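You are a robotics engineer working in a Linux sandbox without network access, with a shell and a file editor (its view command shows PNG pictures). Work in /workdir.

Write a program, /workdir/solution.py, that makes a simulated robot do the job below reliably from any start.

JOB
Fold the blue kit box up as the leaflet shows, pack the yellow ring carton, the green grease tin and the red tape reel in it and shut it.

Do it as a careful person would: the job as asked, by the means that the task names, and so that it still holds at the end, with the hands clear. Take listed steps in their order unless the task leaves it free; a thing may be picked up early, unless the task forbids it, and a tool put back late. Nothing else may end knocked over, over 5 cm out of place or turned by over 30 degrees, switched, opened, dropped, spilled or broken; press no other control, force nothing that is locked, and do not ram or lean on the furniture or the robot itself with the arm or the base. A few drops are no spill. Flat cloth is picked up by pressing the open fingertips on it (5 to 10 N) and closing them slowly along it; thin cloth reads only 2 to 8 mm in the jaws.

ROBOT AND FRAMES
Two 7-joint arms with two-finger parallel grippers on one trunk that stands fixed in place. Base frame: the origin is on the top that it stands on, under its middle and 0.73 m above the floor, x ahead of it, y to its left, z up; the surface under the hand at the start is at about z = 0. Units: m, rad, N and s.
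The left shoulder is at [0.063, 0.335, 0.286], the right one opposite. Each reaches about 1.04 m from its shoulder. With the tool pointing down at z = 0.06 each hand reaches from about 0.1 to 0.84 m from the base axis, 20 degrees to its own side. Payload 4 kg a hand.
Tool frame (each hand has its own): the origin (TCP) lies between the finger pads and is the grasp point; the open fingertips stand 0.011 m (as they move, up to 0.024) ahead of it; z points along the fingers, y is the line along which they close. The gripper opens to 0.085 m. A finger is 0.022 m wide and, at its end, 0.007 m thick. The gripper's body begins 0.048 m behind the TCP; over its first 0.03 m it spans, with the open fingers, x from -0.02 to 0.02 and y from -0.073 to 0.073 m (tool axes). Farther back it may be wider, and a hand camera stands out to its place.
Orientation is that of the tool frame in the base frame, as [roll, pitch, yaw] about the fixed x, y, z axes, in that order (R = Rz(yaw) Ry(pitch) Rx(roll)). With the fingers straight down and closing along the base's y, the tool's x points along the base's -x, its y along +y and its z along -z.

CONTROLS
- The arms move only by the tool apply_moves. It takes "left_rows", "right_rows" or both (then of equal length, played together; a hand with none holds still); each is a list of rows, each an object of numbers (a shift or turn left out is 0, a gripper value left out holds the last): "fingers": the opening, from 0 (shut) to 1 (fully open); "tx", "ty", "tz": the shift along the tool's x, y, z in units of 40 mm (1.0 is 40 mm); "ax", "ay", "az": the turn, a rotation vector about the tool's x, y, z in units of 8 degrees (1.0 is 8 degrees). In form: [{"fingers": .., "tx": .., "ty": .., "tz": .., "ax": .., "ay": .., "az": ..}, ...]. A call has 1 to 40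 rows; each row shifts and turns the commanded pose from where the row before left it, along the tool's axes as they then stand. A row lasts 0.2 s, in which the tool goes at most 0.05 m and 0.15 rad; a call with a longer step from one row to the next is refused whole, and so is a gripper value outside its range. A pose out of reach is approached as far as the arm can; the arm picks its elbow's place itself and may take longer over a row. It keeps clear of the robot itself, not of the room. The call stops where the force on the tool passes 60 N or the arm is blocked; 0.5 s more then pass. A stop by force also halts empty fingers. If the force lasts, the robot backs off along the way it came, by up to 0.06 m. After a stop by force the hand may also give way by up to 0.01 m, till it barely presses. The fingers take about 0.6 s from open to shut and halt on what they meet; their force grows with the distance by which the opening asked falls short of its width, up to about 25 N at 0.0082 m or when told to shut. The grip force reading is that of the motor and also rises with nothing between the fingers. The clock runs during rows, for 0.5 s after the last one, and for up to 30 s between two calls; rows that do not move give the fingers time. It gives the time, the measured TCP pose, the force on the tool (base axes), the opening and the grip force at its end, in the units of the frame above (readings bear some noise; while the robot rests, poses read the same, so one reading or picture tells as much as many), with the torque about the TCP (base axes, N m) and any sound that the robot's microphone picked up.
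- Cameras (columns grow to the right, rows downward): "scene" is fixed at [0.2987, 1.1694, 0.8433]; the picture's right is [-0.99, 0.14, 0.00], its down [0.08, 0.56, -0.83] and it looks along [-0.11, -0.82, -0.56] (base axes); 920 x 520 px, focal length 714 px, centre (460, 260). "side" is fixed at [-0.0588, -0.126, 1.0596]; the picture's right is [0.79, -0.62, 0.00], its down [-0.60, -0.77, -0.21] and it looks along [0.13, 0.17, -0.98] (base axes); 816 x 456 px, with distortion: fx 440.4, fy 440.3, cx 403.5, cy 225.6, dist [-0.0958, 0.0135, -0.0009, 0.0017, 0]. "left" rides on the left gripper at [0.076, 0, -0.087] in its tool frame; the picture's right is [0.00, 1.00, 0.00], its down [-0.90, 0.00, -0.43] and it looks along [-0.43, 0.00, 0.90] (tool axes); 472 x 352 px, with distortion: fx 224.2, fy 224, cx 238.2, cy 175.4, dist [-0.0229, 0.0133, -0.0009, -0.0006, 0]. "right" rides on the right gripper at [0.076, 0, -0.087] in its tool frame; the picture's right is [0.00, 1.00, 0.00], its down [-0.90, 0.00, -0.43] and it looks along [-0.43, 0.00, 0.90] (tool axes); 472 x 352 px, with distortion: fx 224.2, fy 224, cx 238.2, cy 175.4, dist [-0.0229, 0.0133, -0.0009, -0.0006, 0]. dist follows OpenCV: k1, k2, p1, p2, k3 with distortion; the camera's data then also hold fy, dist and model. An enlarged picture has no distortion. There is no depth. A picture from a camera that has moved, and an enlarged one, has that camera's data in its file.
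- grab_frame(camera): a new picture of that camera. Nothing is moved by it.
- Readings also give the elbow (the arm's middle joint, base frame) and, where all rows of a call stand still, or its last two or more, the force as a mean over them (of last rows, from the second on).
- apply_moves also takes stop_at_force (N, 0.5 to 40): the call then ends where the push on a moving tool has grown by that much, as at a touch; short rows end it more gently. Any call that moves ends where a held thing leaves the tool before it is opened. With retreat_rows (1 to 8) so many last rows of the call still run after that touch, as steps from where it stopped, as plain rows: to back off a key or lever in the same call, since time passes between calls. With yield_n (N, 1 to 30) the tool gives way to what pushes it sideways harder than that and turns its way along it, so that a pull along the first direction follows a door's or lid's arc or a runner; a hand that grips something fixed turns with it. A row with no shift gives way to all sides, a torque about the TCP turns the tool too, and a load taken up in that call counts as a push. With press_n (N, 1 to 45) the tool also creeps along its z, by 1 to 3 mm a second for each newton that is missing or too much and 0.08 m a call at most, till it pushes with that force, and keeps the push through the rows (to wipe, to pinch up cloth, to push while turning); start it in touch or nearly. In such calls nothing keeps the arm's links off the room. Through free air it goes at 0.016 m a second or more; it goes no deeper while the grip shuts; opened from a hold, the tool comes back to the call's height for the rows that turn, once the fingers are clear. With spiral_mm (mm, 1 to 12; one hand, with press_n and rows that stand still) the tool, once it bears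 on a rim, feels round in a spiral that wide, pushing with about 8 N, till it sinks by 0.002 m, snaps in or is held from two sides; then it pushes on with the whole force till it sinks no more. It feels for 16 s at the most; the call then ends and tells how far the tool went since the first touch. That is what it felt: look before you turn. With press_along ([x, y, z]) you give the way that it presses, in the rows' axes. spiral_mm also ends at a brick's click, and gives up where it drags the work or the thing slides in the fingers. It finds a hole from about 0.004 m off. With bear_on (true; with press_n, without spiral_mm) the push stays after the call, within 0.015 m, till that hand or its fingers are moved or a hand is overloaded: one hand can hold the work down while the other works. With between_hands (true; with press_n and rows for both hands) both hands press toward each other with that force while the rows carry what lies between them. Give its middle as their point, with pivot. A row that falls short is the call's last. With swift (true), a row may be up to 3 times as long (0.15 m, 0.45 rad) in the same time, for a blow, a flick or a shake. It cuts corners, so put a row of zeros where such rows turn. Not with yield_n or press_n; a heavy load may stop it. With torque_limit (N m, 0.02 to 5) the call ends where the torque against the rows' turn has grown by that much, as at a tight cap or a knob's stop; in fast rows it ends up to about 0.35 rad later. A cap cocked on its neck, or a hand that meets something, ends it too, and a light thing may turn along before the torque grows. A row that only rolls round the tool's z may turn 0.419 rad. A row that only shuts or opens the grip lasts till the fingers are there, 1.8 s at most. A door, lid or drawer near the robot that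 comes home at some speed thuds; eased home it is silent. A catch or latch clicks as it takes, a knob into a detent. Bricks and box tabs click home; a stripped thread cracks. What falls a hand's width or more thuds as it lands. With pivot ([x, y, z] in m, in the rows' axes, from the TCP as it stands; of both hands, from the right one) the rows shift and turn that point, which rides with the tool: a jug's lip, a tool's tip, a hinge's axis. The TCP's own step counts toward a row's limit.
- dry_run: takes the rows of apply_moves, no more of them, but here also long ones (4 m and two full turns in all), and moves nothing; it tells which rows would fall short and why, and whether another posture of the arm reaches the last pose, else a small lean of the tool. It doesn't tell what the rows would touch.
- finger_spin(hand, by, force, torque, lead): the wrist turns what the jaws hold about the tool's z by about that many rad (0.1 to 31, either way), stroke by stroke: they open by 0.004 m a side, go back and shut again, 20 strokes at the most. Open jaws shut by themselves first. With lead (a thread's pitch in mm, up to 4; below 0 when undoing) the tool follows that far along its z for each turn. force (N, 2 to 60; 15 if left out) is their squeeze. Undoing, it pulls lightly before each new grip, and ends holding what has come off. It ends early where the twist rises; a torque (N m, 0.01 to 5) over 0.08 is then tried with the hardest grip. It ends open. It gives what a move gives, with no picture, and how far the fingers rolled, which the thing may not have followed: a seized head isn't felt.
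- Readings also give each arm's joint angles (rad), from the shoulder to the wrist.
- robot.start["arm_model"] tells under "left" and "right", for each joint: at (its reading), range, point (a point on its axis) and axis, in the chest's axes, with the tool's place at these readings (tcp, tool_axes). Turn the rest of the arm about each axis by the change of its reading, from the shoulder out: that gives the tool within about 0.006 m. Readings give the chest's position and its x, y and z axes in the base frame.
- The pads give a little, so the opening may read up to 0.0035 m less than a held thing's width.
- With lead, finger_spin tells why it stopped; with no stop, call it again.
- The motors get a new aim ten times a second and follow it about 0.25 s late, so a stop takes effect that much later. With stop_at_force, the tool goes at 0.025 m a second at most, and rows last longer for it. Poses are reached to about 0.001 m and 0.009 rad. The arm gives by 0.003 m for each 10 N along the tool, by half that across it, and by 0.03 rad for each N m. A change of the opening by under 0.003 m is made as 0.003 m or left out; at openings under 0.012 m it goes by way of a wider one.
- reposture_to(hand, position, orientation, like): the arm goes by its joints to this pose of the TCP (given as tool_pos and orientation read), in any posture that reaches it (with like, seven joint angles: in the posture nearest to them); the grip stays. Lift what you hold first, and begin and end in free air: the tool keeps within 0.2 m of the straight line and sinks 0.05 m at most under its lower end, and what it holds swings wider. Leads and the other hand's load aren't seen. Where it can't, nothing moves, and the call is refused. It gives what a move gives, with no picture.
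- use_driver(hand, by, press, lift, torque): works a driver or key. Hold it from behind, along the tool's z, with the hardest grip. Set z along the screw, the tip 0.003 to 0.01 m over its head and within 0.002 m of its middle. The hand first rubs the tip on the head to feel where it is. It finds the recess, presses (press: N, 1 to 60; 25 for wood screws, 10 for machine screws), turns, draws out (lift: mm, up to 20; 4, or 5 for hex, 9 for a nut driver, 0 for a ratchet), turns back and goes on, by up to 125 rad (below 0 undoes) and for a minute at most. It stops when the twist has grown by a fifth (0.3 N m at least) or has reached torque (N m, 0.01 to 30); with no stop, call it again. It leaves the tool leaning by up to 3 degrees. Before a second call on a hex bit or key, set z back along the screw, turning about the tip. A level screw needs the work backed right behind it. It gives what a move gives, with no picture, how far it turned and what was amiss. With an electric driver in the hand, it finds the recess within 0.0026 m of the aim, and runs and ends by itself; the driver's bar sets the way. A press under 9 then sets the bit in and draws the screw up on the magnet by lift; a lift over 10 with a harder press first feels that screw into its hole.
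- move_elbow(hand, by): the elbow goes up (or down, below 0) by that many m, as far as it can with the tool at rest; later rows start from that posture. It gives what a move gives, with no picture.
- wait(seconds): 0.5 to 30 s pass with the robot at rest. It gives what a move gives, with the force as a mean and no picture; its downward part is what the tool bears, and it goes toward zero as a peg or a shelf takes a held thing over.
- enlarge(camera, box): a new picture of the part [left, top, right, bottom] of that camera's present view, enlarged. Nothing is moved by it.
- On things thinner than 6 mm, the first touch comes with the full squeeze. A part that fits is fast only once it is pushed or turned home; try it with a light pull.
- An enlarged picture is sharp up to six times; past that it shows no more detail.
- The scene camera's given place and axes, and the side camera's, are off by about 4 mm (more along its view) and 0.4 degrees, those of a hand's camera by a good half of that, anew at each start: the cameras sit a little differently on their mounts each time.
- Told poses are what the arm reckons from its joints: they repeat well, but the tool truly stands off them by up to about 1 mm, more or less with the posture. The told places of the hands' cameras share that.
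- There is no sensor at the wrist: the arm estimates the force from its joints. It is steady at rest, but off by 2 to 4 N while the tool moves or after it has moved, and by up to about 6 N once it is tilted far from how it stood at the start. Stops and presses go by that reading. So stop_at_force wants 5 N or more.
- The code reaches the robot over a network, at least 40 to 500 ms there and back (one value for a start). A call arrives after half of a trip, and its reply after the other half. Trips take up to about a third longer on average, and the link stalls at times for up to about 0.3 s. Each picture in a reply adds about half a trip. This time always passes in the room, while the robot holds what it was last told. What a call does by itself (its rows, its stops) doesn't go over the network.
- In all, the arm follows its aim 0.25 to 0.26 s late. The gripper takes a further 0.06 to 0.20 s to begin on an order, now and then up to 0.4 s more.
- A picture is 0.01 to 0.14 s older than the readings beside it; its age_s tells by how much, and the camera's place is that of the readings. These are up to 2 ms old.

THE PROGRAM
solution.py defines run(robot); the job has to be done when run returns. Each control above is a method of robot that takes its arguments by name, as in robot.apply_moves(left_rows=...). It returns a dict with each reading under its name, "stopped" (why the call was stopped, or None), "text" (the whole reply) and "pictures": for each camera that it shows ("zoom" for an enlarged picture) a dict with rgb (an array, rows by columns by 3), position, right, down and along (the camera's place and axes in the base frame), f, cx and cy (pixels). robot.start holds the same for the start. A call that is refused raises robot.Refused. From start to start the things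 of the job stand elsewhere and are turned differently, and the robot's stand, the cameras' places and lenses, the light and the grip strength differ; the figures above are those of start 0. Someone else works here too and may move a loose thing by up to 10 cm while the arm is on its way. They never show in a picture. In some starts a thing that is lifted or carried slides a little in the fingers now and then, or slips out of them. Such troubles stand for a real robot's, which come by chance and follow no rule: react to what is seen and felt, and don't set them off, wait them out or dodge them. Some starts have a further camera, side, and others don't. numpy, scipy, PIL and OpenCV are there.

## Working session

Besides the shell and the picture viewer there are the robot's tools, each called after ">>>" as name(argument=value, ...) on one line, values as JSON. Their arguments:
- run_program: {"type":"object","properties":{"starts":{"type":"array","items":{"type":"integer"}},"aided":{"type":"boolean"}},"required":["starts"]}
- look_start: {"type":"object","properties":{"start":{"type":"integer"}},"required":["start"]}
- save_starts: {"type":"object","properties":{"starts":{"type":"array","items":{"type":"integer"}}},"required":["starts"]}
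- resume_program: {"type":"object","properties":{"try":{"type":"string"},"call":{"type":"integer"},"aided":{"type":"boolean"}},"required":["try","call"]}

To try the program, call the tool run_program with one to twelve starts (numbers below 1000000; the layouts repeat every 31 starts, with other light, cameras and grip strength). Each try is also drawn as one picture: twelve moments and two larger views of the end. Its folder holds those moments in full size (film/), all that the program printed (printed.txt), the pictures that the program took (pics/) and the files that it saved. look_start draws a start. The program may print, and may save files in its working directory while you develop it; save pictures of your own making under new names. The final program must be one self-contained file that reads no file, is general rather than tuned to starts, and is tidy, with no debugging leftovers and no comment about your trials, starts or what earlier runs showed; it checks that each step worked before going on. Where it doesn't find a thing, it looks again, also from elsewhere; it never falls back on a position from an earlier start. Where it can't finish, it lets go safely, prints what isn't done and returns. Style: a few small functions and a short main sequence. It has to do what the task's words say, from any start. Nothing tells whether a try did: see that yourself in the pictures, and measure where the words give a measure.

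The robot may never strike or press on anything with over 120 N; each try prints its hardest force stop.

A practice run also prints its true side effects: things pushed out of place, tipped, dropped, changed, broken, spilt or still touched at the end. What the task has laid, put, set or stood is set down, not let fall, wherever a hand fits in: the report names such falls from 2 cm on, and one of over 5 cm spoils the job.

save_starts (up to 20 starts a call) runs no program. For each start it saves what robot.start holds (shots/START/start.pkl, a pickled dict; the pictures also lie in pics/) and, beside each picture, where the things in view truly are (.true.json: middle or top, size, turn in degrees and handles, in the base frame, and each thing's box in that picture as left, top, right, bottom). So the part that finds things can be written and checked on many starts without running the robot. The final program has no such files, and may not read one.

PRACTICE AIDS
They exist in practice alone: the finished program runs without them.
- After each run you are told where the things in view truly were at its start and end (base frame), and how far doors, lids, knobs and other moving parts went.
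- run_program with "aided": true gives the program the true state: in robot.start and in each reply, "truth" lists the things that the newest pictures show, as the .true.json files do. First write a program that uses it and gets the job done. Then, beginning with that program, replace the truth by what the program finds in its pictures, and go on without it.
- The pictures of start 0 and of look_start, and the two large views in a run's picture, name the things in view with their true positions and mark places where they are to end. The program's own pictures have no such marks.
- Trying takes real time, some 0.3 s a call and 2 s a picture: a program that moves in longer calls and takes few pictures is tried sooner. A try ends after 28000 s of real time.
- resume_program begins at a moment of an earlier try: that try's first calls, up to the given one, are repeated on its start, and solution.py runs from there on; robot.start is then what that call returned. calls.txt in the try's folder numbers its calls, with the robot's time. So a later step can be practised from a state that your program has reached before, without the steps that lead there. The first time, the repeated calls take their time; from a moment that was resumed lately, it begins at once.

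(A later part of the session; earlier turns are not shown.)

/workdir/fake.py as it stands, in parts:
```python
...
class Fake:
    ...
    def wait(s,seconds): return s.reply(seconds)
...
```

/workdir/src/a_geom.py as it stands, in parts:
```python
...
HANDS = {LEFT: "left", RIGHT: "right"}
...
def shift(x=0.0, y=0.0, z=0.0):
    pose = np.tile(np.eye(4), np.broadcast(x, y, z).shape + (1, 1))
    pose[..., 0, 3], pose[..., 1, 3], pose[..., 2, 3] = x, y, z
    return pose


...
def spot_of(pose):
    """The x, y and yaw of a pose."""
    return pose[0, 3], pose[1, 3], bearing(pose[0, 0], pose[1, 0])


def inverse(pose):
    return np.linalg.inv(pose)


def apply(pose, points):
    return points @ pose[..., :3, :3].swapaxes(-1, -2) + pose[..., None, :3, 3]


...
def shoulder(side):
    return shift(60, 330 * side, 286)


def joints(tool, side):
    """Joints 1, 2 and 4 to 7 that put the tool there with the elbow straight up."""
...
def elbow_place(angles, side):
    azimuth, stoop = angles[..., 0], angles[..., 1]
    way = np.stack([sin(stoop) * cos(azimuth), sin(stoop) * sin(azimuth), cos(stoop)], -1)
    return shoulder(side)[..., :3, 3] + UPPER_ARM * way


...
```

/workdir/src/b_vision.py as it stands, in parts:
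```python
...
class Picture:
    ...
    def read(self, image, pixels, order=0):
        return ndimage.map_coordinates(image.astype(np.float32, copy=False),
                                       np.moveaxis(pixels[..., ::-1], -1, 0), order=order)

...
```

```bash
cd /workdir && sed -n 1,215p src/a_geom.py
```

```text
"""Fold the blue kit box, pack the carton, the tin and the reel in it and shut it.

Lengths are in mm and angles in degrees, except where the robot is spoken to.
Poses are 4 x 4 matrices, and most functions take whole arrays of them.
"""
import re
from collections import Counter, namedtuple
from contextlib import suppress
from functools import cached_property, partial
from types import SimpleNamespace

import cv2
import numpy as np
from scipy import ndimage
from scipy.optimize import least_squares
from scipy.spatial.transform import Rotation

X, Y, Z = range(3)
LEFT, RIGHT = 1, -1
HANDS = {LEFT: "left", RIGHT: "right"}
RNG = np.random.default_rng(0)


class Trouble(Exception):
    """A step did not go as planned."""


# ---------------------------------------------------------------- geometry

def sin(angle):
    return np.sin(np.radians(angle))


def cos(angle):
    return np.cos(np.radians(angle))


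def bearing(x, y):
    return np.degrees(np.arctan2(y, x))


def wrap(angle):
    return (angle + 180) % 360 - 180


def length(vectors):
    return np.sqrt(np.einsum("...i,...i", vectors, vectors))


def shift(x=0.0, y=0.0, z=0.0):
    pose = np.tile(np.eye(4), np.broadcast(x, y, z).shape + (1, 1))
    pose[..., 0, 3], pose[..., 1, 3], pose[..., 2, 3] = x, y, z
    return pose


def turn(axis, angle):
    i, j = (axis + 1) % 3, (axis + 2) % 3
    pose = np.tile(np.eye(4), np.shape(angle) + (1, 1))
    pose[..., i, i] = pose[..., j, j] = cos(angle)
    pose[..., j, i], pose[..., i, j] = sin(angle), -sin(angle)
    return pose


def place(x, y, yaw):
    return shift(x, y) @ turn(Z, yaw)


def spot_of(pose):
    """The x, y and yaw of a pose."""
    return pose[0, 3], pose[1, 3], bearing(pose[0, 0], pose[1, 0])


def inverse(pose):
    return np.linalg.inv(pose)


def apply(pose, points):
    return points @ pose[..., :3, :3].swapaxes(-1, -2) + pose[..., None, :3, 3]


def aim(yaw, lean_x=0.0, lean_y=0.0):
    """Fingers down and hand camera toward yaw, the wrist leaning toward +x and +y."""
    return turn(X, -lean_y) @ turn(Y, lean_x) @ turn(Z, yaw) @ turn(X, 180)


def search(cost, ranges, islands=16, rounds=18, size=24, guess=None, enough=-np.inf):
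    """Minimise cost by cross-entropy searches run side by side, dropping the poor ones.

    ranges maps each name to (low, high) or to a list of choices. cost is given all
    candidates at once, as columns under those names. Returns the best and its cost.
    """
    names = list(ranges)
    chosen = np.array([isinstance(ranges[name], list) for name in names])
    low, high = np.array([(min(ranges[name]), max(ranges[name])) for name in names], float).T
    mean = RNG.uniform(low, high, (islands, len(names)))
    for i, name in enumerate(names):
        if chosen[i]:
            mean[:, i] = RNG.permutation(np.resize(RNG.permutation(ranges[name]), islands))
        if guess and name in guess:
            mean[:max(1, islands // 4), i] = guess[name]
    spread = np.tile(np.where(chosen, 0, (high - low) / 4), (islands, 1))
    best = mean
    for step in range(rounds):
        trials = mean[:, None] + spread[:, None] * RNG.normal(size=(len(mean), size, len(names)))
        trials = np.clip(trials, low, high)
        trials[:, 0], trials[:, 1] = best, mean
        columns = trials.reshape(-1, len(names)).T[..., None]
        costs = cost(SimpleNamespace(**dict(zip(names, columns)))).reshape(-1, size)
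        elite = np.take_along_axis(trials, costs.argsort(1)[:, :size // 5, None], 1)
        spread = 0.55 * spread + 0.5 * np.sqrt(((elite - mean[:, None]) ** 2).mean(1))
        keep = costs.min(1).argsort()[:max(2, len(mean) // 2) if step % 4 == 3 else None]
        best, mean, spread = elite[keep, 0], elite[keep].mean(1), spread[keep]
        if costs.min() <= enough:
            break
    return SimpleNamespace(**dict(zip(names, best[0]))), costs.min()


def one(choice):
    """A result of search in the form in which its cost takes candidates."""
    return SimpleNamespace(**{name: np.full((1, 1), value) for name, value in vars(choice).items()})


# ---------------------------------------------------------------- the arms

UPPER_ARM, FOREARM, WRIST_TO_TOOL = 421, 314, 310
OPEN, PAD_HALF_WIDTH, PAD_THICKNESS = 85, 11, 7
HAND_CAMERA = shift(76, 0, -87) @ turn(Y, -25.5) @ turn(Z, 90)
FINGER_BALLS = 8
PALM_BALLS = [(0, 0, -95, 40), (80, 0, -92, 21), (50, 0, -108, 16), (-46, 0, -100, 26),
              (0, 0, -140, 46), (55, 20, -160, 28), (55, -20, -160, 28), (0, 0, -195, 46)]
HAND_BALLS = FINGER_BALLS + 2 + len(PALM_BALLS)


def tip(width):
    """How far the fingertips stand ahead of the tool's origin at this opening."""
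    return np.sqrt(57.5 ** 2 - (37 - (OPEN - width) / 2) ** 2) - 33


def shoulder(side):
    return shift(60, 330 * side, 286)


def joints(tool, side):
    """Joints 1, 2 and 4 to 7 that put the tool there with the elbow straight up."""
    wrist = tool[..., :3, 3] - WRIST_TO_TOOL * tool[..., :3, 2] - shoulder(side)[..., :3, 3]
    span = np.clip(length(wrist), 150, UPPER_ARM + FOREARM - 1)
    bend = np.arccos((span ** 2 - UPPER_ARM ** 2 - FOREARM ** 2) / (2 * UPPER_ARM * FOREARM))
    azimuth = bearing(wrist[..., 0], wrist[..., 1])
    stoop = (bearing(wrist[..., 2], length(wrist[..., :2]))
             - bearing(UPPER_ARM + FOREARM * np.cos(bend), FOREARM * np.sin(bend)))
    hand = turn(Y, -stoop - np.degrees(bend)) @ turn(Z, -azimuth) @ tool
    return np.stack([azimuth, stoop, np.degrees(bend), bearing(hand[..., 0, 2], hand[..., 1, 2]),
                     bearing(hand[..., 2, 2], length(hand[..., :2, 2])),
                     bearing(hand[..., 2, 0], -hand[..., 2, 1])], -1)


def tool_pose(angles, side):
    azimuth, stoop, bend, twist, nod, roll = np.moveaxis(angles, -1, 0)
    return (shoulder(side) @ turn(Z, azimuth) @ turn(Y, stoop) @ shift(z=UPPER_ARM)
            @ turn(Y, bend) @ shift(z=FOREARM) @ turn(Z, twist) @ turn(Y, nod)
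            @ turn(Z, roll + 180) @ shift(z=WRIST_TO_TOOL))


def elbow_place(angles, side):
    azimuth, stoop = angles[..., 0], angles[..., 1]
    way = np.stack([sin(stoop) * cos(azimuth), sin(stoop) * sin(azimuth), cos(stoop)], -1)
    return shoulder(side)[..., :3, 3] + UPPER_ARM * way


def joint_slack(tool, side, angles):
    """How far, about in mm, the arm is from its limits and from a straight wrist."""
    span = length(tool[..., :3, 3] - WRIST_TO_TOOL * tool[..., :3, 2] - shoulder(side)[..., :3, 3])
    azimuth, _, _, twist, nod, roll = np.moveaxis(angles, -1, 0)
    return np.min([span - 265, 710 - span, 160 - abs(azimuth), 2 * (110 - nod), 155 - abs(roll),
                   150 * (sin(nod) * (cos(twist) + 0.5 * abs(sin(twist))) - 0.2)], 0)


def hand_balls(width):
    """Balls (x, y, z, radius) that cover a hand, in its tool frame; fingers first."""
    end, face = tip(width), width / 2
    finger = [(-6.5, face + 3.5, end - 4.5, 5), (6.5, face + 3.5, end - 4.5, 5),
              (0, face + 4, end - 21, 11), (0, face + 14, end - 46, 18)]
    knuckle = (0, 43 + 0.07 * width, -64 - 0.2 * width, 24)
    return np.array([(x, y * half, z, radius) for x, y, z, radius in finger + [knuckle]
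                     for half in (1, -1)] + PALM_BALLS)


def arm_balls(tool, width, side, angles):
    """Middles and radii of balls that cover hand and arm, for a row of poses and openings."""
    hand = np.array([hand_balls(w) for w in np.broadcast_to(width, tool.shape[-3])])
    top, elbow = shoulder(side)[..., :3, 3], elbow_place(angles, side)
    wrist = tool[..., :3, 3] - WRIST_TO_TOOL * tool[..., :3, 2]
    limbs = ([wrist + 55 * tool[..., :3, 2]] + [wrist + s * (elbow - wrist) for s in (0, .25, .5, .75)]
             + [elbow + s * (top - elbow) for s in (0, .2, .4, .58)])
    middles = np.concatenate([apply(tool, hand[..., :3]), np.stack(limbs, -2)], -2)
    radii = np.r_[hand[0, :, 3], 52, 66, 54, 56, 64, 80, 66, 60, 56]
    return middles.astype(np.float32), radii.astype(np.float32)


def gap_between(first, second):
    """The least gap between two sets of balls."""
    (a, a_radii), (b, b_radii) = first, second
    squares = (a * a).sum(-1)[..., None] + (b * b).sum(-1)[..., None, :] - 2 * a @ b.swapaxes(-1, -2)
    return (np.sqrt(np.maximum(squares, 0)) - (a_radii[:, None] + b_radii)).min((-1, -2))


# ---------------------------------------------------------------- the box and what goes in it

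CARD, WALL_HEIGHT, ITEM_HEIGHT = 3, 42, 18
Panel = namedtuple("Panel", "parent hinge outline")
Block = namedtuple("Block", "into half rounding")


def blank():
    """The flat blank: x across it, y toward the lid. A hinge is (x, y, outward direction)."""
```

```bash
cd /workdir && cat > /tmp/w1.py <<'EOF'
import sys,pickle
sys.path.insert(0,'/workdir')
exec(''.join(open(f'/workdir/src/{n}.py').read() for n in ['a_geom','b_vision','c_motion','d_jobs','e_main','dev']))
r=sys.argv[1]
room=pickle.load(open(f'runs/{r}/room.pkl','rb'))
print('frame',spot_of(room['frame']),'extent',room['extent'])
for s in HANDS: print(s, apply(inverse(room['frame']), shoulder(s)[:3,3][None]))
L=pickle.load(open(f'runs/{r}/log.pkl','rb'))
for d in L['drift']:
    if 175<d[0]<215 or 350<d[0]<372: print(d[0],np.round(d[1]),np.round(d[2]).tolist())
for c in L['choices']:
    if c[0] in (178,206,227,355,368): print(c[0],c[2],{k:round(v,1) for k,v in c[3].items()},c[4][:3])
EOF
python /tmp/w1.py 117_start166; ls runs/117_start166/film runs/117_start166/pics | head -30
```

```text
frame (np.float64(0.0), np.float64(0.0), np.float64(0.0)) extent [[ -65. -485.]
 [ 645. 1095.]]
1 [[ 60. 330. 286.]]
-1 [[  60. -330.  286.]]
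179 [58. 20.] [[1.0, 0.0], [1.0, 0.0]]
181 [ 5. 21.] [[1.0, 0.0], [1.0, 0.0]]
198 [31. 15.] [[2.0, 0.0], [1.0, 0.0]]
199 [70.  3.] [[2.0, 0.0], [0.0, 0.0]]
201 [49.  6.] [[1.0, 0.0], [1.0, 0.0]]
207 [56. 33.] [[1.0, 0.0], [1.0, 0.0]]
356 [22. 40.] [[0.0, 0.0], [1.0, 0.0]]
362 [ 2. 40.] [[0.0, 0.0], [0.0, 0.0]]
363 [ 5. 16.] [[0.0, 0.0], [1.0, 0.0]]
364 [14.  2.] [[1.0, 0.0], [1.0, 0.0]]
369 [3. 2.] [[1.0, 0.0], [1.0, 0.0]]
370 [15.  5.] [[1.0, 0.0], [1.0, 0.0]]
371 [51. 25.] [[1.0, 0.0], [0.0, 0.0]]
178 fold the left lid wing {'side': -1.0, 'hold_x': 39.4, 'hold_y': 185.0, 'hold_yaw': -199.6, 'hold_lean': -29.8, 'hold_sway': 4.8, 'camera': 1.0, 'along': 19.3, 'roll': -2.2, 'rock': -1.0, 'squeeze': 6.0, 'sink': 1.8} [ 309.8  -84.9 -178.2]
206 fold the left lid wing {'side': -1.0, 'hold_x': 38.9, 'hold_y': 184.8, 'hold_yaw': -41.1, 'hold_lean': 22.8, 'hold_sway': -0.3, 'camera': -1.0, 'along': 21.4, 'roll': -0.3, 'rock': -1.0, 'squeeze': 6.0, 'sink': 1.8} [ 307.   -88.5 -177.8]
227 fold the left lid wing {'side': -1.0, 'hold_x': 39.7, 'hold_y': 187.4, 'hold_yaw': -41.5, 'hold_lean': 22.8, 'hold_sway': -1.2, 'camera': -1.0, 'along': 18.7, 'roll': -0.4, 'rock': 1.0, 'squeeze': 6.0, 'sink': 1.8} [ 303.3  -90.7 -177.4]
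355 shut the lid {'side': 1.0, 'camera': 1.0, 'along': 18.2, 'roll': 4.4, 'push_along': 32.2, 'push_roll': 19.7, 'push_flip': 180.0} [ 306.3   52.  -177. ]
368 shut the lid {'side': 1.0, 'camera': 1.0, 'along': -7.3, 'roll': 9.4, 'push_along': 33.8, 'push_roll': 16.9, 'push_flip': 0.0} [ 307.    52.1 -176.9]
runs/117_start166/film:
00_0s.png
01_33s.png
02_62s.png
03_86s.png
04_137s.png
05_205s.png
06_293s.png
07_413s.png
08_587s.png
09_687s.png
10_818s.png
11_951s.png

runs/117_start166/pics:
000_left.json
000_left.png
000_right.json
000_right.png
000_scene.json
000_scene.png
000_side.json
000_side.png
012_left.json
012_left.png
013_right.json
013_right.png
014_scene.json
014_scene.png
020_left.json
```

```bash
cd /workdir && cat src/d_jobs.py
```

```text
# ---------------------------------------------------------------- folding

OUTER, INNER = 1, -1
LID_LENGTH, WALL_LENGTH = 153.1, 39


def swept(world, *states):
    """Blocks for the box as it is, and as it will be with its hinges in each of these states."""
    blocks = standing(world.angles)
    for state in states:
        blocks += standing({**world.angles, **state}, set(PANELS) - set(carried_by(state)))
    return blocks


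def swing_points(world, name, angles):
    """Points through which a panel and all on it pass, off the table, at these angles of its hinge."""
    points = np.vstack([box_points({**world.angles, name: angle}, 40, carried_by([name])) for angle in angles])
    return points[points[:, 2] > 5]


def pointing(p, name):
    """A hand's direction by its yaw, its lean toward its camera and its sway across that."""
    return turn(Z, getattr(p, name + "_yaw")) @ aim(0, getattr(p, name + "_lean"), getattr(p, name + "_sway"))


def pointing_ranges(name, lean, sway):
    return {name + "_yaw": (-200, 200), name + "_lean": (-lean, lean), name + "_sway": (-sway, sway)}


def shut_fingers(x, y, z, direction):
    """The pose with the shut fingertips over x and y, and their lowest corner at z."""
    rise = PAD_HALF_WIDTH * abs(direction[..., 2, 0]) + PAD_THICKNESS * abs(direction[..., 2, 1])
    return shift(x, y, z + rise) @ direction @ shift(z=-tip(0))


def stroke(p, hinge, blocks, speed, points, width, tilt, pad=OUTER, pause=ROW_TIME,
           inward=0, sink=0, roll=None, twist=0):
    """The worker straddles a hinge, and the end of one pad's face follows (outward, up) points."""
    x, z, width, tilt = np.broadcast_arrays(*np.transpose(points), width, tilt)
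    roll = p.roll if roll is None else roll
    poses = (place(*hinge) @ shift(x - inward + PAD_HALF_WIDTH * abs(sin(twist)), p.along,
                                   z - sink + PAD_HALF_WIDTH * abs(sin(roll)))
             @ turn(Z, twist) @ aim(90 * p.camera, tilt, roll) @ shift(0, -pad * p.camera * width / 2, -tip(width)))
    return Leg(WORKER, blocks, poses, width, speed, pause)


def stroke_ranges(along, roll):
    return {"camera": [-1, 1], "along": (-along, along), "roll": (-roll, roll)}


PEEL_RANGES = {"rock": [-1, 1], "squeeze": [6], "sink": [1.8]}


def peel(p, hinge, blocks, size, radius, width):
    """Get a pad under the edge of a flat panel, and bend the panel up a little.

    One corner of the pad lifts the edge by friction while the pad rocks onto its other corner,
    which is then turned in below the edge. catch_edge feels how much squeeze and sink that takes."""
    rock, lead, trail = 11 * p.rock, -9 * p.rock, 5 * p.rock
    go = partial(stroke, p, hinge, blocks, width=width, tilt=4.5, roll=0, twist=lead)
    press, a = partial(go, 5, inward=p.squeeze, sink=p.sink), np.arange(10, 36, 5)
    return [go(FAST, [(size + NEAR, HOVER)]), go(30, [(size + NEAR, NEAR)]),
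            partial(catch_edge, hinge=hinge, choice=p),
            press(np.c_[size - np.array([0, 0.5, 1, 1.5, 2]), (0.5, 1, 2, 3, 3)],
                  roll=rock * np.array([0.35, 0.7, 1, 1, 1]),
                  twist=lead + (trail - lead) * np.array([0, 0, 0, 0.57, 1])),
            press(np.c_[size - radius * (1 - cos(a)) - 3, radius * sin(a) - 2.5],
                  tilt=np.interp(a, (5, 15), (6, 13)), twist=trail * np.interp(a, (20, 35), (1, 0)),
                  roll=p.roll + (rock - p.roll) * np.interp(a, (15, 35), (1, 0))),
            partial(edge_is_held, hinge=hinge)]


def reach_out(p, role, poses):
    """How far from under its shoulder a hand is at these poses in the box's frame."""
    return length((p.frame @ poses - shoulder(p.side * role))[..., :2, 3])


def in_line(p, hinge):
    """The cost of pushing out of line with the hand that holds, and of a rolled hand."""
    offset = (p.hold_y - hinge[1]) * cos(hinge[2]) - (p.hold_x - hinge[0]) * sin(hinge[2]) - p.along
    return (offset / 12) ** 2 + (p.roll / 7) ** 2 + (p.along / 40) ** 2


def held_down(name, spot, force, blocks, card, ranges, work, taste, outcome):
    """A job for the worker, during which the helper presses the card down within spot."""
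    def legs(p):
        def helper(z, speed):
            return Leg(HELPER, blocks, shut_fingers(p.hold_x, p.hold_y, z, pointing(p, "hold")), 0, speed)

        hover, *rest = work(p)
        return [helper(HOVER, FAST), hover, partial(still_there, frame=p.frame), helper(NEAR, 30),
                partial(bear_down, role=HELPER, force=force), *rest, helper(10, 8), helper(HOVER, FAST),
                partial(observe, expected=outcome)]

    def weak_hold(p):
        far = np.maximum(reach_out(p, HELPER, shift(p.hold_x, p.hold_y)) - 600, 0)
        return (far / 100) ** 2 + (p.hold_lean / 25) ** 2 + (p.hold_sway / 11) ** 2

    return Job(name, {"hold_x": spot[0], "hold_y": spot[1], **pointing_ranges("hold", 30, 18), **ranges},
               legs, lambda p: taste(p) + weak_hold(p), card=card)


def flap_job(world, name):
    """Fold a side, a wing or the lid's flap. Card springs back, so it is bent well over."""
    hinge, angle, failures = PANELS[name].hinge, world.angles[name], world.tries[f"fold the {name}"]
    size, along, spot = ((39, 45, ((-45, 45), (-65, 65))) if name in SIDES else
                         (30.5, 25, ((-40, 40), (150, 255))) if name in WINGS else
                         (30.4, 35, ((-55, 55), (165, 245))))
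    eared = any(world.angles[ear] > 30 for ear in carried_by([name])[1:])
    top = 103 if name == "lid flap" else 99 if eared else 170
    creep = 3 + 2 * failures if top > 100 else 1
    blocks = standing(world.angles, but=carried_by([name]))

    def work(p):
        go = partial(stroke, p, hinge, blocks, width=45, tilt=5)
        if angle < 15:
            legs, a = peel(p, hinge, blocks, size, size, 45), np.arange(45, 91, 15)
        else:
            a = np.linspace(np.clip(angle - 25, 15, 60), 90, 6)
            x, z = size * cos(a[0]) + 9, max(0, size * sin(a[0]) - 9)
            legs = [go(FAST, [(x, HOVER)]), go(25, [(x, z + 10)]), go(8, [(x, z)])]
        legs.append(go(8, np.c_[size * cos(a) - 2, np.maximum(size * sin(a) - 10, 0)],
                       inward=0.7 * p.squeeze * np.interp(a, (45, 90), (1, 0))))
        a, radius = np.linspace(90, top, 2 + (top - 90) // 10), size - 9
        arc = np.c_[radius * cos(a) - 2 * sin(a), 1.5 + radius * sin(a) + 2 * cos(a)]
        widths = np.interp(a, (97, 132), (45, 22))
        return legs + [go(6, arc[1:], width=widths[1:]), partial(note_give, choice=p),
                       go(6, arc[-1:], width=widths[-1], sink=p.sink, pause=creep),
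                       go(15, [*arc[-2::-2], (14, radius), (14, 45)], width=widths[-1]),
                       go(FAST, [(14, HOVER)], width=widths[-1])]

    return held_down(f"fold the {name}", spot, 32,
                     swept(world, {name: 90}, {name: (90 + top) / 2}, {name: top}),
                     swing_points(world, name, np.arange(max(angle, 12), 91, 25)),
                     {**stroke_ranges(along, 18), **PEEL_RANGES}, work, partial(in_line, hinge=hinge),
                     {name: 89 if name in SIDES else 95 if name in WINGS else 54,
                      **{ear: world.angles[ear] if eared else -15 for ear in carried_by([name])[1:]}})


def ear_job(world, name):
    """Shut fingers sweep an ear round into the box, then set its side upright again."""
    side = PANELS[name].parent
    sx, sy = np.sign(PANELS[name].hinge[:2])
    blocks = standing(world.angles, but=[name, side])

    def work(p):
        direction = pointing(p, "push")

        def against(speed, x, y, z, nx, ny, gap):
            """The fingers stand this gap off upright card that faces (nx, ny) at x and y."""
            across = [direction[..., 0, i] * nx + direction[..., 1, i] * ny for i in (X, Y, Z)]
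            reach = (CARD / 2 + gap + PAD_HALF_WIDTH * abs(across[X]) + 10 * abs(across[Y])
                     + np.maximum(across[Z], 0) * np.maximum(WALL_LENGTH - z, 0))
            poses = shift(x + reach * nx, y + reach * ny, z) @ direction @ shift(z=-tip(0))
            return Leg(WORKER, blocks, poses, 0, speed)

        def ear(speed, a, z=10, gap=0):
            a = np.array(a)
            return against(speed, sx * (82 - 34 * sin(a)), sy * (78.3 + 34 * cos(a)), np.array(z),
                           sx * cos(a), sy * sin(a), gap)

        def wall(speed, z, gap):
            return against(speed, sx * 81.5, sy * 50, np.array(z), sx, 0, np.array(gap))

        return [ear(FAST, -60, HOVER, 14), ear(FAST, -60, gap=14), ear(12, range(-60, 91, 15)),
                ear(12, np.linspace(100, 168, 7))._replace(pause=2), ear(15, 168, (10, 45, 58), 12),
                wall(FAST, (58, 28), 18), wall(8, 28, -4.5)._replace(pause=1), wall(15, 28, 14), wall(FAST, HOVER, 14)]

    def taste(p):
        """Fingers that lean over the ear push at its top, and so press its tip into the card below."""
        over = np.maximum(pointing(p, "push")[..., :2, 2] * (6 * sx, 10 * sy), 0)
        return ((p.push_lean / 10) ** 2 + (p.push_sway / 8) ** 2 + length(over) ** 2
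                + (np.hypot(p.hold_x, p.hold_y) / 60) ** 2)

    return held_down(f"fold the {name}", ((-55, 55), (-50, 50)), 28, swept(world, {name: 90}, {name: 140}),
                     swing_points(world, name, (30, 60)), pointing_ranges("push", 20, 15), work, taste,
                     {name: 86, side: 88})


def front_job(world):
    """Raise the front wall, roll it over the ears and pinch it until its tabs click home."""
    hinge = PANELS["front wall"].hinge
    blocks = standing(world.angles, but=ROLLED + EARS)
    wall, top, inner = (world.angles[name] for name in ROLLED)

    def work(p):
        outside = partial(stroke, p, hinge, blocks, width=60, tilt=4)
        inside = partial(outside, pad=INNER)
        curl = [*peel(p, hinge, blocks, 82, 43, 60),
                outside(8, [(68, 26), (62, 34), (52.5, 44), (42, 53)], inward=p.squeeze * np.array([0.5, 0.3, 0.1, 0])),
                outside(10, [(25, 63), (7, 68), (-10, 67), (-25, 63)], width=(60, 50, 40, 30)),
                outside(8, [(-30, 58), (-32, 50), (-33, 42)], width=30, pause=1),
                outside(20, [(-22, 60), (0, 72), (30, 70), (56, 64)], width=(30, 40, 55, 60), pause=0),
                outside(25, [(56, 92)])]
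        tip_in = [inside(FAST, [(58, 92), (58, 56)], width=0),
                  inside(10, [(32, 58), (11, 61), (-5, 60), (-15, 54), (-21, 46), (-22, 41.5)], width=0,
                         tilt=(4, 4, 0, -5, -10, -12)),
                  partial(note_give, choice=p),
                  inside(6, [(-22, 41.5)] * 5 + [(-24, 41.5), (-28, 41)], width=(0, 0, 8, 16, 26, 34, 38),
                         tilt=[-12] * 6 + [0], sink=p.sink)]
        a = np.linspace(np.clip(wall - 15, 10, 45), 90, 7)
        arc = np.c_[WALL_LENGTH * cos(a) - 1, np.maximum(WALL_LENGTH * sin(a) - 9, 0)]
        straddle = [outside(FAST, [(arc[0, 0] + 16, 92)]), outside(25, [arc[0] + (16, 10)]),
                    outside(8, [arc[0] + (16, 0), *arc]), outside(6, [(-1, 37)] * 4, width=(60, 50, 40, 30), tilt=17)]
        legs = straddle if top + inner > 82 else tip_in if wall + top + inner > 60 else curl + tip_in
        legs += [inside(4, [(x, z)], width=width, tilt=tilt, sink=share * p.sink) for x, z, width, tilt, share in (
            (-30, 39, 35, 8, 1), (-30, 36, 33, 8, 1), (-29, 29, 31, 4, 0.7), (-25, 24, 26, 2, 0.4),
            (-27, 15, 28, 0, 0), (-26, 8, 27, 0, 0), (-20, 9, 21, 0, 0), (-15, 12, 16, 0, 0))]
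        legs += [inside(4, [(-8, z)] * 2, width=9, tilt=tilt)._replace(width=0)
                 for z, tilt in ((12, 0), (9, 8), (7, -8), (6, 4), (6, -8), (6, 4), (6, -8), (9, 0))]
        inside = partial(inside, tilt=0)
        return legs + [inside(6, [(-15, 15)] * 2, width=22), inside(30, [(-15, 62)], width=22),
                       inside(8, [(-6, 62), (-6, WALL_HEIGHT + NEAR - CARD)], width=0),
                       partial(bear_down, role=WORKER, force=30), inside(20, [(-6, HOVER + 15)], width=0)]

    return held_down("fold the front wall", ((-55, 55), (-10, 70)), 30, standing(world.angles),
                     swing_points(world, "front wall", (8, 25, 50)), {**stroke_ranges(10, 15), **PEEL_RANGES}, work,
                     partial(in_line, hinge=hinge), dict.fromkeys(ROLLED, 90))


def lift_job(world):
    """Swing the lid up by its flap, so that it stays off the table for a finger to get behind it."""
    hinge = PANELS["back wall"].hinge
    blocks = standing(world.angles, but=carried_by(["back wall"]))

    def work(p):
        def swing(speed, a, tilt, width, out=0, back=0):
            a, radius = np.array(a), LID_LENGTH + WALL_LENGTH
            poses = (place(*hinge) @ shift(radius * cos(a) + out, p.along, CARD / 2 + radius * sin(a))
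                     @ aim(90 * p.camera, -np.array(tilt), p.roll) @ shift(z=-32 - np.array(back)))
            return Leg(WORKER, blocks, poses, width, speed)

        low = world.angles["back wall"] + 0.8 * world.angles["lid"]
        up = np.linspace(low, 85, 18)[1:]
        return [swing(FAST, low, 0, 50, 10, HOVER - 10), swing(FAST, low, 0, 50, 10, 20), swing(8, low, 0, 50, 10),
                swing(8, [low] * 4, 0, np.array([35, 20, 3, 0]), np.array([7, 4, 0, 0])), swing(8, low, 0, 0),
                swing(25, up, (up - low) * 21 / (85 - low), 0), swing(35, (75, 60, 45, 30), 21, 0),
                swing(8, (30, 30), 21, 50), swing(FAST, 30, 21, 50, back=60)._replace(pause=1.5)]

    return held_down("raise the lid", ((-50, 50), (-50, 30)), 22,
                     swept(world, {"back wall": 45}, {"back wall": 85, "lid flap": 30}),
                     swing_points(world, "back wall", (3, 15, 30, 50, 70, 85)), stroke_ranges(35, 15), work,
                     lambda p: 0.3 * in_line(p, hinge) + (p.roll / 10) ** 2, {"back wall": 25, "lid": 3})


def close_job(world):
    """The helper tips the lid over from behind and then backs the box, and the worker shuts it.

    The worker's hand forms a hook: one finger keeps the lid down while the other tucks the flap in."""
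    hinge, now = PANELS["back wall"].hinge, standing(world.angles)
    wall, lid = world.angles["back wall"], world.angles["lid"]

    def way(angle):
        return np.stack([cos(angle), sin(angle)], -1)

    def behind_lid(walls, lids, gap=0):
        slope = np.add(walls, lids)
        corner = (0, CARD / 2) + WALL_LENGTH * way(walls) + 154.5 * way(slope) + CARD / 2 * way(slope - 90)
        down = np.interp(slope, (75, 125), (20, 55))[..., None]
        return corner - down * way(np.maximum(slope, 65)) + gap * way(-25)

    def legs(p):
        def push(speed, points, lean=25, blocks=()):
            """The shut fingertips' edge that faces the lid follows (backward, up) points."""
            x, z = np.transpose(points)
            poses = (place(*hinge) @ shift(x, p.push_along, z) @ aim(0, np.array(lean), p.push_roll)
                     @ shift(PAD_HALF_WIDTH) @ turn(Z, p.push_flip) @ shift(z=-tip(0)))
            return Leg(HELPER, blocks, poses, 0, speed)

        def steady(speed, depth, blocks=()):
            """The back fingertip bears on top of the front wall."""
            return stroke(p, hinge, blocks, speed, [(-163, WALL_HEIGHT) + depth * way(-65)], 44, -25)

        def hook(speed, *places, blocks=()):
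            """A place is the lid's slope, how far in from its edge the hook is, and how far above it."""
            points = [(3, 40.3) + (inward - LID_LENGTH) * way(-slope) + (gap - 18) * way(90 - slope)
                      for slope, inward, gap in places]
            return stroke(p, hinge, blocks, speed, points, 44, np.array(places)[:, 0] - 26.3, INNER)

        start, walls, bent = behind_lid(wall, lid, gap=35), np.linspace(wall, 90, 13), max(lid, 10)
        lids = np.interp(np.arange(13), (0, 5), (lid, bent))
        back_up = [push(FAST, [(15, 100), (15, 25)], 15), push(6, [(3, 25)], 15)]
        if wall + lid < 138:
            tip_over = [
                steady(FAST, -50, now), push(FAST, [start + (0, 70)], blocks=now),
                partial(still_there, frame=p.frame), steady(FAST, -8), steady(4, 4),
                push(FAST, [start]), push(8, [behind_lid(wall, lid, gap=-2)]),
                push(20, behind_lid(walls[:6], lids[:6], gap=-2)), push(20, behind_lid(walls[6:], lids[6:])),
                push(20, behind_lid(90, np.linspace(bent, max(bent, 46), 9))), steady(5, -5), steady(FAST, -65),
                push(15, behind_lid(90, np.linspace(max(bent, 49), 62, 4))),
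                hook(FAST, (28, -82, 15), (28, -32, 25)), hook(6, (28, -29, 6), (24, -29, 0)),
                push(FAST, [behind_lid(90, 62) + 20 * way(50)]), *back_up]
        else:
            tip_over = [hook(FAST, (36, -29, 50), blocks=now), push(FAST, [(20, 100)], 15, now),
                        partial(still_there, frame=p.frame), *back_up, hook(10, (34, -29, 0), (24, -29, 0))]
        return [*tip_over, hook(5, (20, -26, 0), (19, -10, 0), (18, 9, 0)), lid_follows,
                hook(5, (13, 9, 0), (8.8, 8, 0)), lid_follows, hook(5, (8.8, -25, 0)),
                *[leg for slope in (6, 3.5, 1.5, -0.3) for leg in (hook(6, (slope, -25, 0)), lid_follows)],
                hook(6, (0, -27, 30)), push(FAST, [(20, 25), (30, 110)], 15), hook(FAST, (10, -27, 80)), lid_stays]

    return Job("shut the lid",
               {**stroke_ranges(35, 12), "push_along": (-35, 35), "push_roll": (-20, 20), "push_flip": [0, 180]}, legs,
               lambda p: (p.along / 20) ** 2 + (p.roll / 6) ** 2 + (p.push_along / 20) ** 2 + (p.push_roll / 9) ** 2,
               card=swing_points(world, "back wall", (wall, 60, 90)))


# ---------------------------------------------------------------- moving the box and the items

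SLOTS = {"ring carton": (0, 39), "grease tin": (-32, -22), "tape reel": (32, -22)}


def watching(p, points):
    """The cost of an idle helper that does not have these points of the box's frame in view."""
    return 4 * (1 - in_view(free_hand(p, HELPER)[:, 0], points, 420).mean(-1, keepdims=True))


def carry_job(world, target):
    """Slide the box along the way to the target, as far as the arm goes.

    It is pinched by a raised side, or, while it lies flat, dragged by both fingertips."""
    raised = [np.sign(PANELS[name].hinge[0]) for name in SIDES if 70 < world.angles[name] < 105]
    frames = inverse(world.frame) @ box_way(world, target, np.linspace(0, 1, 4))[0]
    blocks = standing(world.angles)
    passing = [Block(into @ inverse(frame), half + 20, 0) for into, half, _ in blocks for frame in frames]
    wide, shut, high = (28, 0, 0) if raised else (70, 70, 3)

    def pressed(p, poses):
        """Flat card needs some 14 N, and an arm gives the more the farther out it reaches."""
        return poses if raised else shift(z=-np.maximum(2 + reach_out(p, WORKER, poses) ** 2 / 28000, 4.5)) @ poses

    def legs(p):
        if raised:
            slope = np.where(p.wall < 0, *(world.angles[name] for name in SIDES))
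            grip = (place(81.5 * p.wall, 0, 90 - 90 * p.wall) @ shift(15 * cos(slope), p.along, 16)
                    @ aim(90 * p.camera, 90 - slope, p.roll) @ shift(z=-tip(0)))
        else:
            grip = (place(p.x, p.y, p.yaw) @ shift(z=CARD + PAD_HALF_WIDTH * abs(sin(p.roll))) @ aim(0, p.roll)
                    @ shift(z=-tip(wide)))
        way = inverse(p.frame) @ box_way(world, target, p.share * np.linspace(0, 1, 13))
        near, above = shift(z=high) @ grip, shift(z=HOVER - 16 * bool(raised)) @ grip
        return [Leg(HELPER, passing, free_hand(p, HELPER), OPEN, FAST), Leg(WORKER, blocks, above, wide, FAST),
                partial(still_there, frame=p.frame), Leg(WORKER, (), near, wide, 25),
                Leg(WORKER, (), pressed(p, grip).repeat(3, 1), shut, 4),
                Leg(WORKER, (), pressed(p, way[:, 1:] @ grip), shut, 20),
                Leg(WORKER, (), (way[:, -1:] @ near).repeat(2, 1), wide, 25),
                Leg(WORKER, (), way[:, -1:] @ above, wide, FAST), partial(observe, moved_to=(p.frame @ way)[0, -1])]

    def taste(p):
        arrival = (inverse(p.frame) @ box_way(world, target, p.share))[:, 0]
        off_middle = p.along if raised else np.hypot(p.x, p.y - 40) / 2
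        return (25 * (1 - p.share) + (p.roll / 10) ** 2 + (off_middle / 35) ** 2
                + watching(p, apply(arrival, box_points(world.angles, 200)[::6])))

    ranges = ({"wall": raised, **stroke_ranges(45, 20)} if raised else
              {"x": (-30, 30), "y": (-40, 220), "yaw": (-200, 200), "roll": (-25, 25)})
    return Job("move the box", {"share": (0.25, 1), **ranges, **free_ranges(HELPER)}, legs, taste)


def item_job(world, name, title, ranges, goal, taste, packing):
    """Pick an item up and set it down at goal(p), a pose in the box's frame.

    In a tight spot the jaws may come askew to it, since it turns as they shut."""
    item = ITEMS[name]
    blocks = standing(world.angles) + [item_block(other, inverse(world.frame) @ world.item_pose(other))
                                       for other in world.packed]
    distant = [Block(into, half + 20, rounding) for into, half, rounding in blocks]
    skew = 0 if packing or item.round else 35
    wide, firm, loose = min(item.width + 30 + skew, OPEN), item.width - 7, item.width + 7
    in_hand = world.held and {"side": [world.worker],
                              "lean": [-np.degrees(np.arcsin(world.arms.pose[world.worker][2, 0]))]}

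    def legs(p):
        grip = (shift(z=4 + PAD_HALF_WIDTH * abs(sin(p.lean))) @ turn(Z, p.grip_yaw) @ aim(0, p.lean)
                @ shift(z=-tip(item.width)))
        source, target = inverse(p.frame) @ world.item_pose(name) @ turn(Z, p.skew), goal(p)

        def at(pose, heights, width, speed):
            return Leg(WORKER, blocks, pose @ shift(z=np.array(heights)) @ grip, width, speed)

        pick = [at(source, HOVER, wide, FAST), partial(item_still_there, name=name), at(source, 22, wide, FAST),
                at(source, 0, wide, 10), at(source, (0, 0, 0), firm, 10), partial(take_hold, name=name),
                at(source, (10, HOVER), firm, 25), partial(take_hold, name=name)]
        return [Leg(HELPER, distant, free_hand(p, HELPER), OPEN, FAST), *([] if in_hand else pick),
                at(target, HOVER, firm, FREE_WAY), *[partial(still_there, frame=p.frame)] * packing,
                at(target, 12, firm, 20), at(target, -0.5, firm, 4),
                partial(put_down, name=name, pose=target[0, 0], packing=packing),
                at(target, (-0.5, -0.5), loose, 4), at(target, (20, HOVER), loose, 20),
                partial(item_in_place, name=name)]

    turning = (-200, 200) if item.round else [0, 180]
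    ranges = {"grip_yaw": turning, "put_yaw": turning, "lean": (-40, 40), "skew": (-skew, skew), **ranges,
              **free_ranges(HELPER), **(in_hand or {})}
    return Job(title, ranges, legs, lambda p: taste(p) + (p.lean / 15) ** 2 + (p.skew / 10) ** 2
               + watching(p, lifted(INSIDE, CARD)), name)


def pack_job(world, name):
    others = [item_block(other, place(*world.items[other][:3])) for other in world.packed]
    slot = np.array(SLOTS[name])

    def goal(p):
        return shift(z=CARD) @ place(p.x, p.y, p.put_yaw)

    def taste(p):
        rim = apply(goal(p), item_rim(name))
        spare = np.minimum(np.minimum(rim[..., :2] - INSIDE[0], INSIDE[1] - rim[..., :2]).min((-1, -2)),
                           gap_to_blocks(rim, 0, others) - 6)
        return 3 * np.maximum(-spare, 0) + (np.hypot(p.x - slot[0], p.y - slot[1]) / 5) ** 2 / (1 + 9 * len(others))

    return item_job(world, name, f"pack the {name}", {"x": (-45, 45), "y": (-40, 45)}, goal, taste, True)


def aside_job(world, name, frames):
    """Put an item down on bare table, well away from the box at each of these frames."""
    outline = apply(frames, box_points(world.angles, 60)).reshape(-1, 3)[:, :2]
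    others = np.array([world.item_pose(other)[:2, 3] for other in world.items if other != name])

    def taste(p):
        spot = np.c_[p.x, p.y]
        near_box, near_item = (length(spot[:, None] - points).min(1) for points in (outline, others))
        elbow_room = world.room.gap(lifted(spot, 110))
        spare = np.min([world.room.floor_gap(lifted(spot, 0)) - 50, elbow_room - 60, near_box - 70, near_item - 90], 0)
        return (2 * np.maximum(-spare, 0) + 0.1 * np.maximum(130 - near_box, 0) + 0.1 * np.maximum(170 - elbow_room, 0)
                + 0.01 * length(spot - frames[-1, :2, 3]))[:, None]

    return item_job(world, name, f"set the {name} aside", {"x": (-100, 750), "y": (-750, 750), "put_yaw": (-200, 200)},
                    lambda p: inverse(p.frame) @ place(p.x, p.y, p.put_yaw), taste, False)
```

View /workdir/runs/117_start166/pics/000_scene.png

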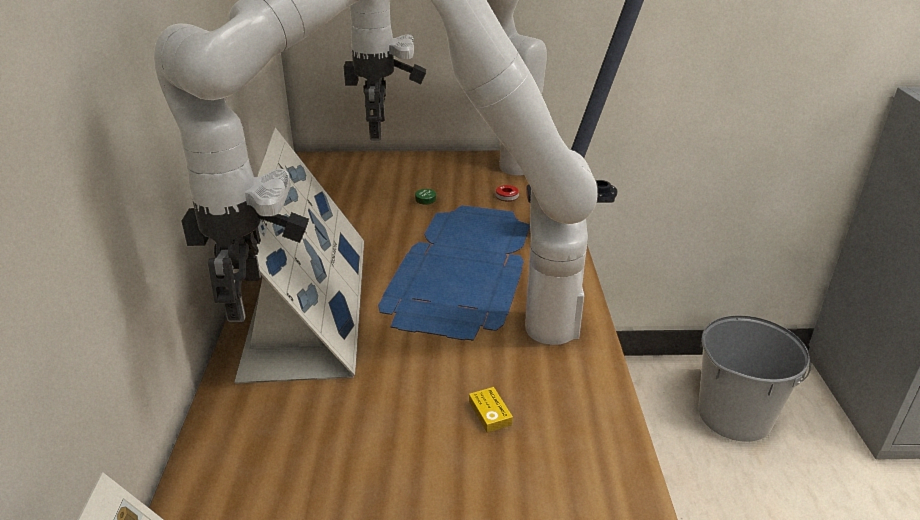

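View /workdir/runs/117_start166/film/08_587s.png

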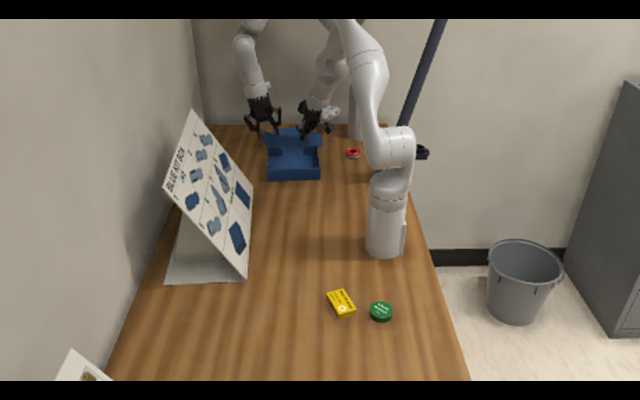

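```bash
cd /workdir && cat exp/x0.py exp/x6.py exp/z2.py; cat > exp/y1.py <<'EOF'

def run(robot):
    r = robot.start
    if 'right_elbow' not in r: r = robot.wait(seconds=0.5)
    for s in HANDS:
        n = HANDS[s]
        pose = shift(*1000*np.array(r[n+'_tool_pos'])); pose[:3,:3] = Rotation.from_euler('xyz', r[n+'_orientation']).as_matrix()
        print(n, 'elbow', np.round(1000*np.array(r[n+'_elbow'])), 'nominal', elbow_place(joints(pose, s), s).round(), 'joints', np.degrees(r[n+'_joint angles']).round(), joints(pose,s).round(), pose[:3,3].round())
    print(r.get('text','')[:400])
EOF
./mk2 exp/y1.py
```

```text
def peek(world, names, waits=(0,), tag='', zoom=False):
    tap = world.robot; s = ''; a = world.arms
    for t in waits:
        if t: tap.wait(seconds=t)
        tap.grab_frame(camera=HANDS[world.worker])
        if any(tap.truth[n]['at'] < tap.now for n in names): tap.grab_frame(camera=HANDS[-world.worker])
        s += ' '.join(f"{short(n)}={tap.truth[n]['now']:.0f}" for n in names) + ' | '
    B = inverse(world.frame); b = tap.truth['blue kit box']
    d = apply(B, np.array([b['centre']]) * 1000)[0, :2]
    s += f'box {d.round()} {wrap(b["yaw"] - world.box[2]):.0f}'
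    for side in (world.worker, -world.worker):
        s += f' F{(B[:3, :3] @ a.reading(side, "ft_force")).round().astype(int)}e{(B[:3, :3] @ (a.measured(side) - a.pose[side])[:3, 3]).round().astype(int)}'
    print(f'\n  {tag}', s, end='')

def with_peeks(job, at):
    def legs(p):
        out = []
        for i, leg in enumerate(job.legs(p)): out += [leg] + ([partial(at[i], tag=i)] if i in at else [])
        return out
    return job._replace(legs=legs)

def chosen(**k):
    c = one(SimpleNamespace(**k)); c.cost = c.slack = 0; return c
def verbose():
    G = globals(); play0 = Arms.play; push0 = push_on
    def push(world, role, via, way, force, stiffness):
        a = world.arms; s = world.worker * role; R = world.frame[:3, :3]
        def play(self, steps, carrying=False):
            try: play0(self, steps, carrying)
            finally: print(f' F{(R.T @ (a.reading(s, "ft_force") - world.idle_force)).round().astype(int)}e{(R.T @ (a.measured(s) - a.pose[s])[:3, 3]).round(1)}', end='')
        Arms.play = play; print('\n  push', role, end='')
        try: return push0(world, role, via, way, force, stiffness)
        finally: Arms.play = play0
    G['push_on'] = push

def split(job, which):
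    def legs(p):
        out = []
        for i, leg in enumerate(job.legs(p)):
            out += [leg._replace(poses=leg.poses[:, k:k + 1], width=np.broadcast_to(leg.width, leg.poses.shape[1])[k]) for k in range(leg.poses.shape[1])] if i in which else [leg]
        return out
    return job._replace(legs=legs)

def logged(folder, n):
    L = pickle.load(open(f'/workdir/runs/{folder}/log.pkl', 'rb'))
    k = [c for c in L['choices'] if c[0] == n][0]; return k[2], chosen(**{a: b for a, b in k[3].items() if a not in ('cost', 'slack')})

def padpeek(name):
    def f(world, tag):
        peek(world, [name], tag=tag); a = world.arms; s = world.worker; o = a.opening(s)
        P = apply(inverse(world.frame @ place(*PANELS[name].hinge)) @ a.measured(s), np.array([(x, y * o / 2, tip(o)) for x in (-11, 11) for y in (-1, 1)]))
        P = P[P[:, 0] > P[:, 0].mean()]; print(f' pad {P[P[:, 2].argmin()]}', end='')
    return f
# replay a logged job with the readings after every leg
ORIGINAL = True
def report(world, tag):
    a = world.arms; B = inverse(world.frame); s = ''
    for side in (world.worker, -world.worker):
        s += f' F{(B[:3, :3] @ a.reading(side, "ft_force")).round().astype(int)}e{(B[:3, :3] @ (a.measured(side) - a.pose[side])[:3, 3]).round().astype(int)}o{a.opening(side):.0f}el{length(1000 * a.reading(side, "elbow") - elbow_place(joints(a.pose[side], side), side)):.0f}'
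    print(f'\n  {tag}', s, end='')

def run0(robot):
    world = World(robot); a = world.arms; tap = world.robot; verbose()
    name, c = logged(*LOG['from']); c.frame = world.frame[None, None]; c.sink = np.full((1, 1), 1.8); c.squeeze = np.full((1, 1), 6.)
    part = name.replace('fold the ', ''); item = [n for n in ITEMS if n in name]
    job = (front_job(world) if part == 'front wall' else ear_job(world, part) if part in EARS else flap_job(world, part) if part in PANELS
           else aside_job(world, item[0], world.frame[None]) if 'aside' in name else pack_job(world, item[0]) if item else close_job(world) if 'shut' in name else lift_job(world))
    legs = job.legs(c)
    job = with_peeks(job, {i: report for i, l in enumerate(legs) if isinstance(l, Leg) and i > 1})
    try: perform(world, job, c)
    except Trouble as e:
        print('\n', str(e)[:330]); report(world, 'end')
        for cam in world.mounts: tap.grab_frame(camera=cam)
```

>>> resume_program(try="117_start166", call=193)

```text
start 166: the program ran to its end; ended at 489 s after 0 calls; force stops 0; side effects: kit box lid is still touched; picture: runs/118_start166/film.png
truly, at the start (base frame, m): blue kit box middle [0.229, 0.183, 0.002], turned 165.0 degrees; yellow ring carton middle [0.18, 0.537, 0.009], turned 111.0 degrees; blue kit box inside top [0.229, 0.181, 0.003], turned 165.0 degrees; green grease tin middle [0.291, -0.16, 0.009], turned -126.0 degrees; red tape reel middle [0.099, -0.174, 0.009], turned 41.0 degrees; blue kit box left back ear middle [0.3, 0.059, 0.002], turned to 0.0 degrees (shut 90.0, open 0.0); blue kit box left lid wing middle [0.266, -0.034, 0.002], turned to 0.0 degrees (shut 90.0, open 0.0); blue kit box left side middle [0.327, 0.156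, 0.002], turned to 0.0 degrees (shut 90.0, open 0.0); leaflet middle [0.503, 0.247, 0.133], turned -87.0 degrees; blue kit box back wall middle [0.203, 0.085, 0.002], turned to -0.0 degrees (shut 90.0, open 0.0); blue kit box lid middle [0.178, -0.008, 0.002], turned to 0.0 degrees (shut 90.0, open 0.0); blue kit box left front ear middle [0.354, 0.255, 0.002], turned to 0.0 degrees (shut 90.0, open 0.0); blue kit box lid flap middle [0.154, -0.096, 0.002], turned to 0.0 degrees (shut 90.0, open 0.0); blue kit box front wall middle [0.256, 0.281, 0.002], turned to -0.0 degrees (shut 90.0, open 0.0); blue kit box right back ear middle [0.106, 0.112, 0.002], turned to 0.0 degrees (shut 90.0, open 0.0); blue kit box right lid wing middle [0.089, 0.014, 0.002], turned to 0.0 degrees (shut 90.0, open 0.0)
truly, at the end (base frame, m): blue kit box middle [0.307, -0.088, 0.002], turned -178.0 degrees; yellow ring carton middle [0.18, 0.537, 0.009], turned 111.0 degrees; blue kit box inside top [0.307, -0.09, 0.003], turned -178.0 degrees; green grease tin middle [0.096, 0.563, 0.009], turned 138.0 degrees; red tape reel middle [0.099, -0.174, 0.009], turned 41.0 degrees; blue kit box left lid wing middle [0.407, -0.284, 0.002], turned to 0.8 degrees (shut 90.0, open 0.0); blue kit box right lid wing middle [0.223, -0.291, 0.002], turned to 0.4 degrees (shut 90.0, open 0.0); blue kit box lid middle [0.315, -0.285, 0.002], turned to 0.0 degrees (shut 90.0, open 0.0); blue kit box back wall middle [0.311, -0.189, 0.002], turned to -0.0 degrees (shut 90.0, open 0.0); blue kit box right back ear middle [0.251, -0.17, 0.021], turned to 87.0 degrees (shut 90.0, open 0.0); blue kit box left back ear middle [0.369, -0.164, 0.021], turned to 89.0 degrees (shut 90.0, open 0.0); blue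 kit box lid flap middle [0.319, -0.377, 0.002], turned to 0.1 degrees (shut 90.0, open 0.0); blue kit box left side middle [0.388, -0.085, 0.021], turned to 89.8 degrees (shut 90.0, open 0.0); blue kit box right side middle [0.225, -0.091, 0.021], turned to 89.8 degrees (shut 90.0, open 0.0); blue kit box right front ear middle [0.246, -0.012, 0.021], turned to 89.5 degrees (shut 90.0, open 0.0); blue kit box inner wall middle [0.304, -0.013, 0.021], turned to 85.2 degrees (shut 90.0, open 0.0)
truly, parts that move: blue kit box left back ear turns from 90 (shut) to 0 (open) degrees: 0 at the start, -39.4 to 89.2 on the way, 89 at the end; blue kit box left lid wing turns from 90 (shut) to 0 (open) degrees: 0 at the start, 0 to 0.8 on the way, 0.8 at the end; blue kit box left side turns from 90 (shut) to 0 (open) degrees: 0 at the start, 0 to 144.9 on the way, 89.8 at the end; blue kit box back wall turns from 90 (shut) to 0 (open) degrees: -0 at the start, -0.2 to 1 on the way, -0 at the end; blue kit box lid turns from 90 (shut) to 0 (open) degrees: 0 at the start, -0.6 to 0.2 on the way, 0 at the end; blue kit box left front ear turns from 90 (shut) to 0 (open) degrees: 0 at the start, -39.4 to 91.1 on the way, 89.5 at the end; blue kit box lid flap turns from 90 (shut) to 0 (open) degrees: 0 at the start, 0 to 0.1 on the way, 0.1 at the end; blue kit box front wall turns from 90 (shut) to 0 (open) degrees: -0 at the start, -0 to 90.8 on the way, 89.2 at the end
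left elbow [ 78.  -5. 540.] nominal [100.  -3. 541.] joints [  88.   53.    8.   89.   43.   28. -104.] [ -83.   53.   88.   53.   32. -111.] [ 264. -270.   29.]
right elbow [ 316. -367.  618.] nominal [ 313. -314.  622.] joints [ -7.  38. -14. 121.   1.  26.  96.] [   4.   37.  121.   18.   27. -115.] [ 403. -265.   25.]
time: 488.8
left_tool_pos: [0.264, -0.2696, 0.0292]
left_orientation: [3.032, -0.523, -0.255]
left_ft_force: [0.9, -1.6, 3.4]
left_wrist_torque: [0.13, 0.22, 0.02]
left_opening: 0.0
left_grasp_force: 31.1
left_joint angles: [1.534, 0.922, 0.147, 1.548, 0.745, 0.485, -1.812]
left_elbow: [0.0779, -0.0051, 0.5399]
right_tool_pos: [0.4034, -0.2646, 0.0247]
right_orientation: [-3.087, -0.152, 1.772]
ri
```

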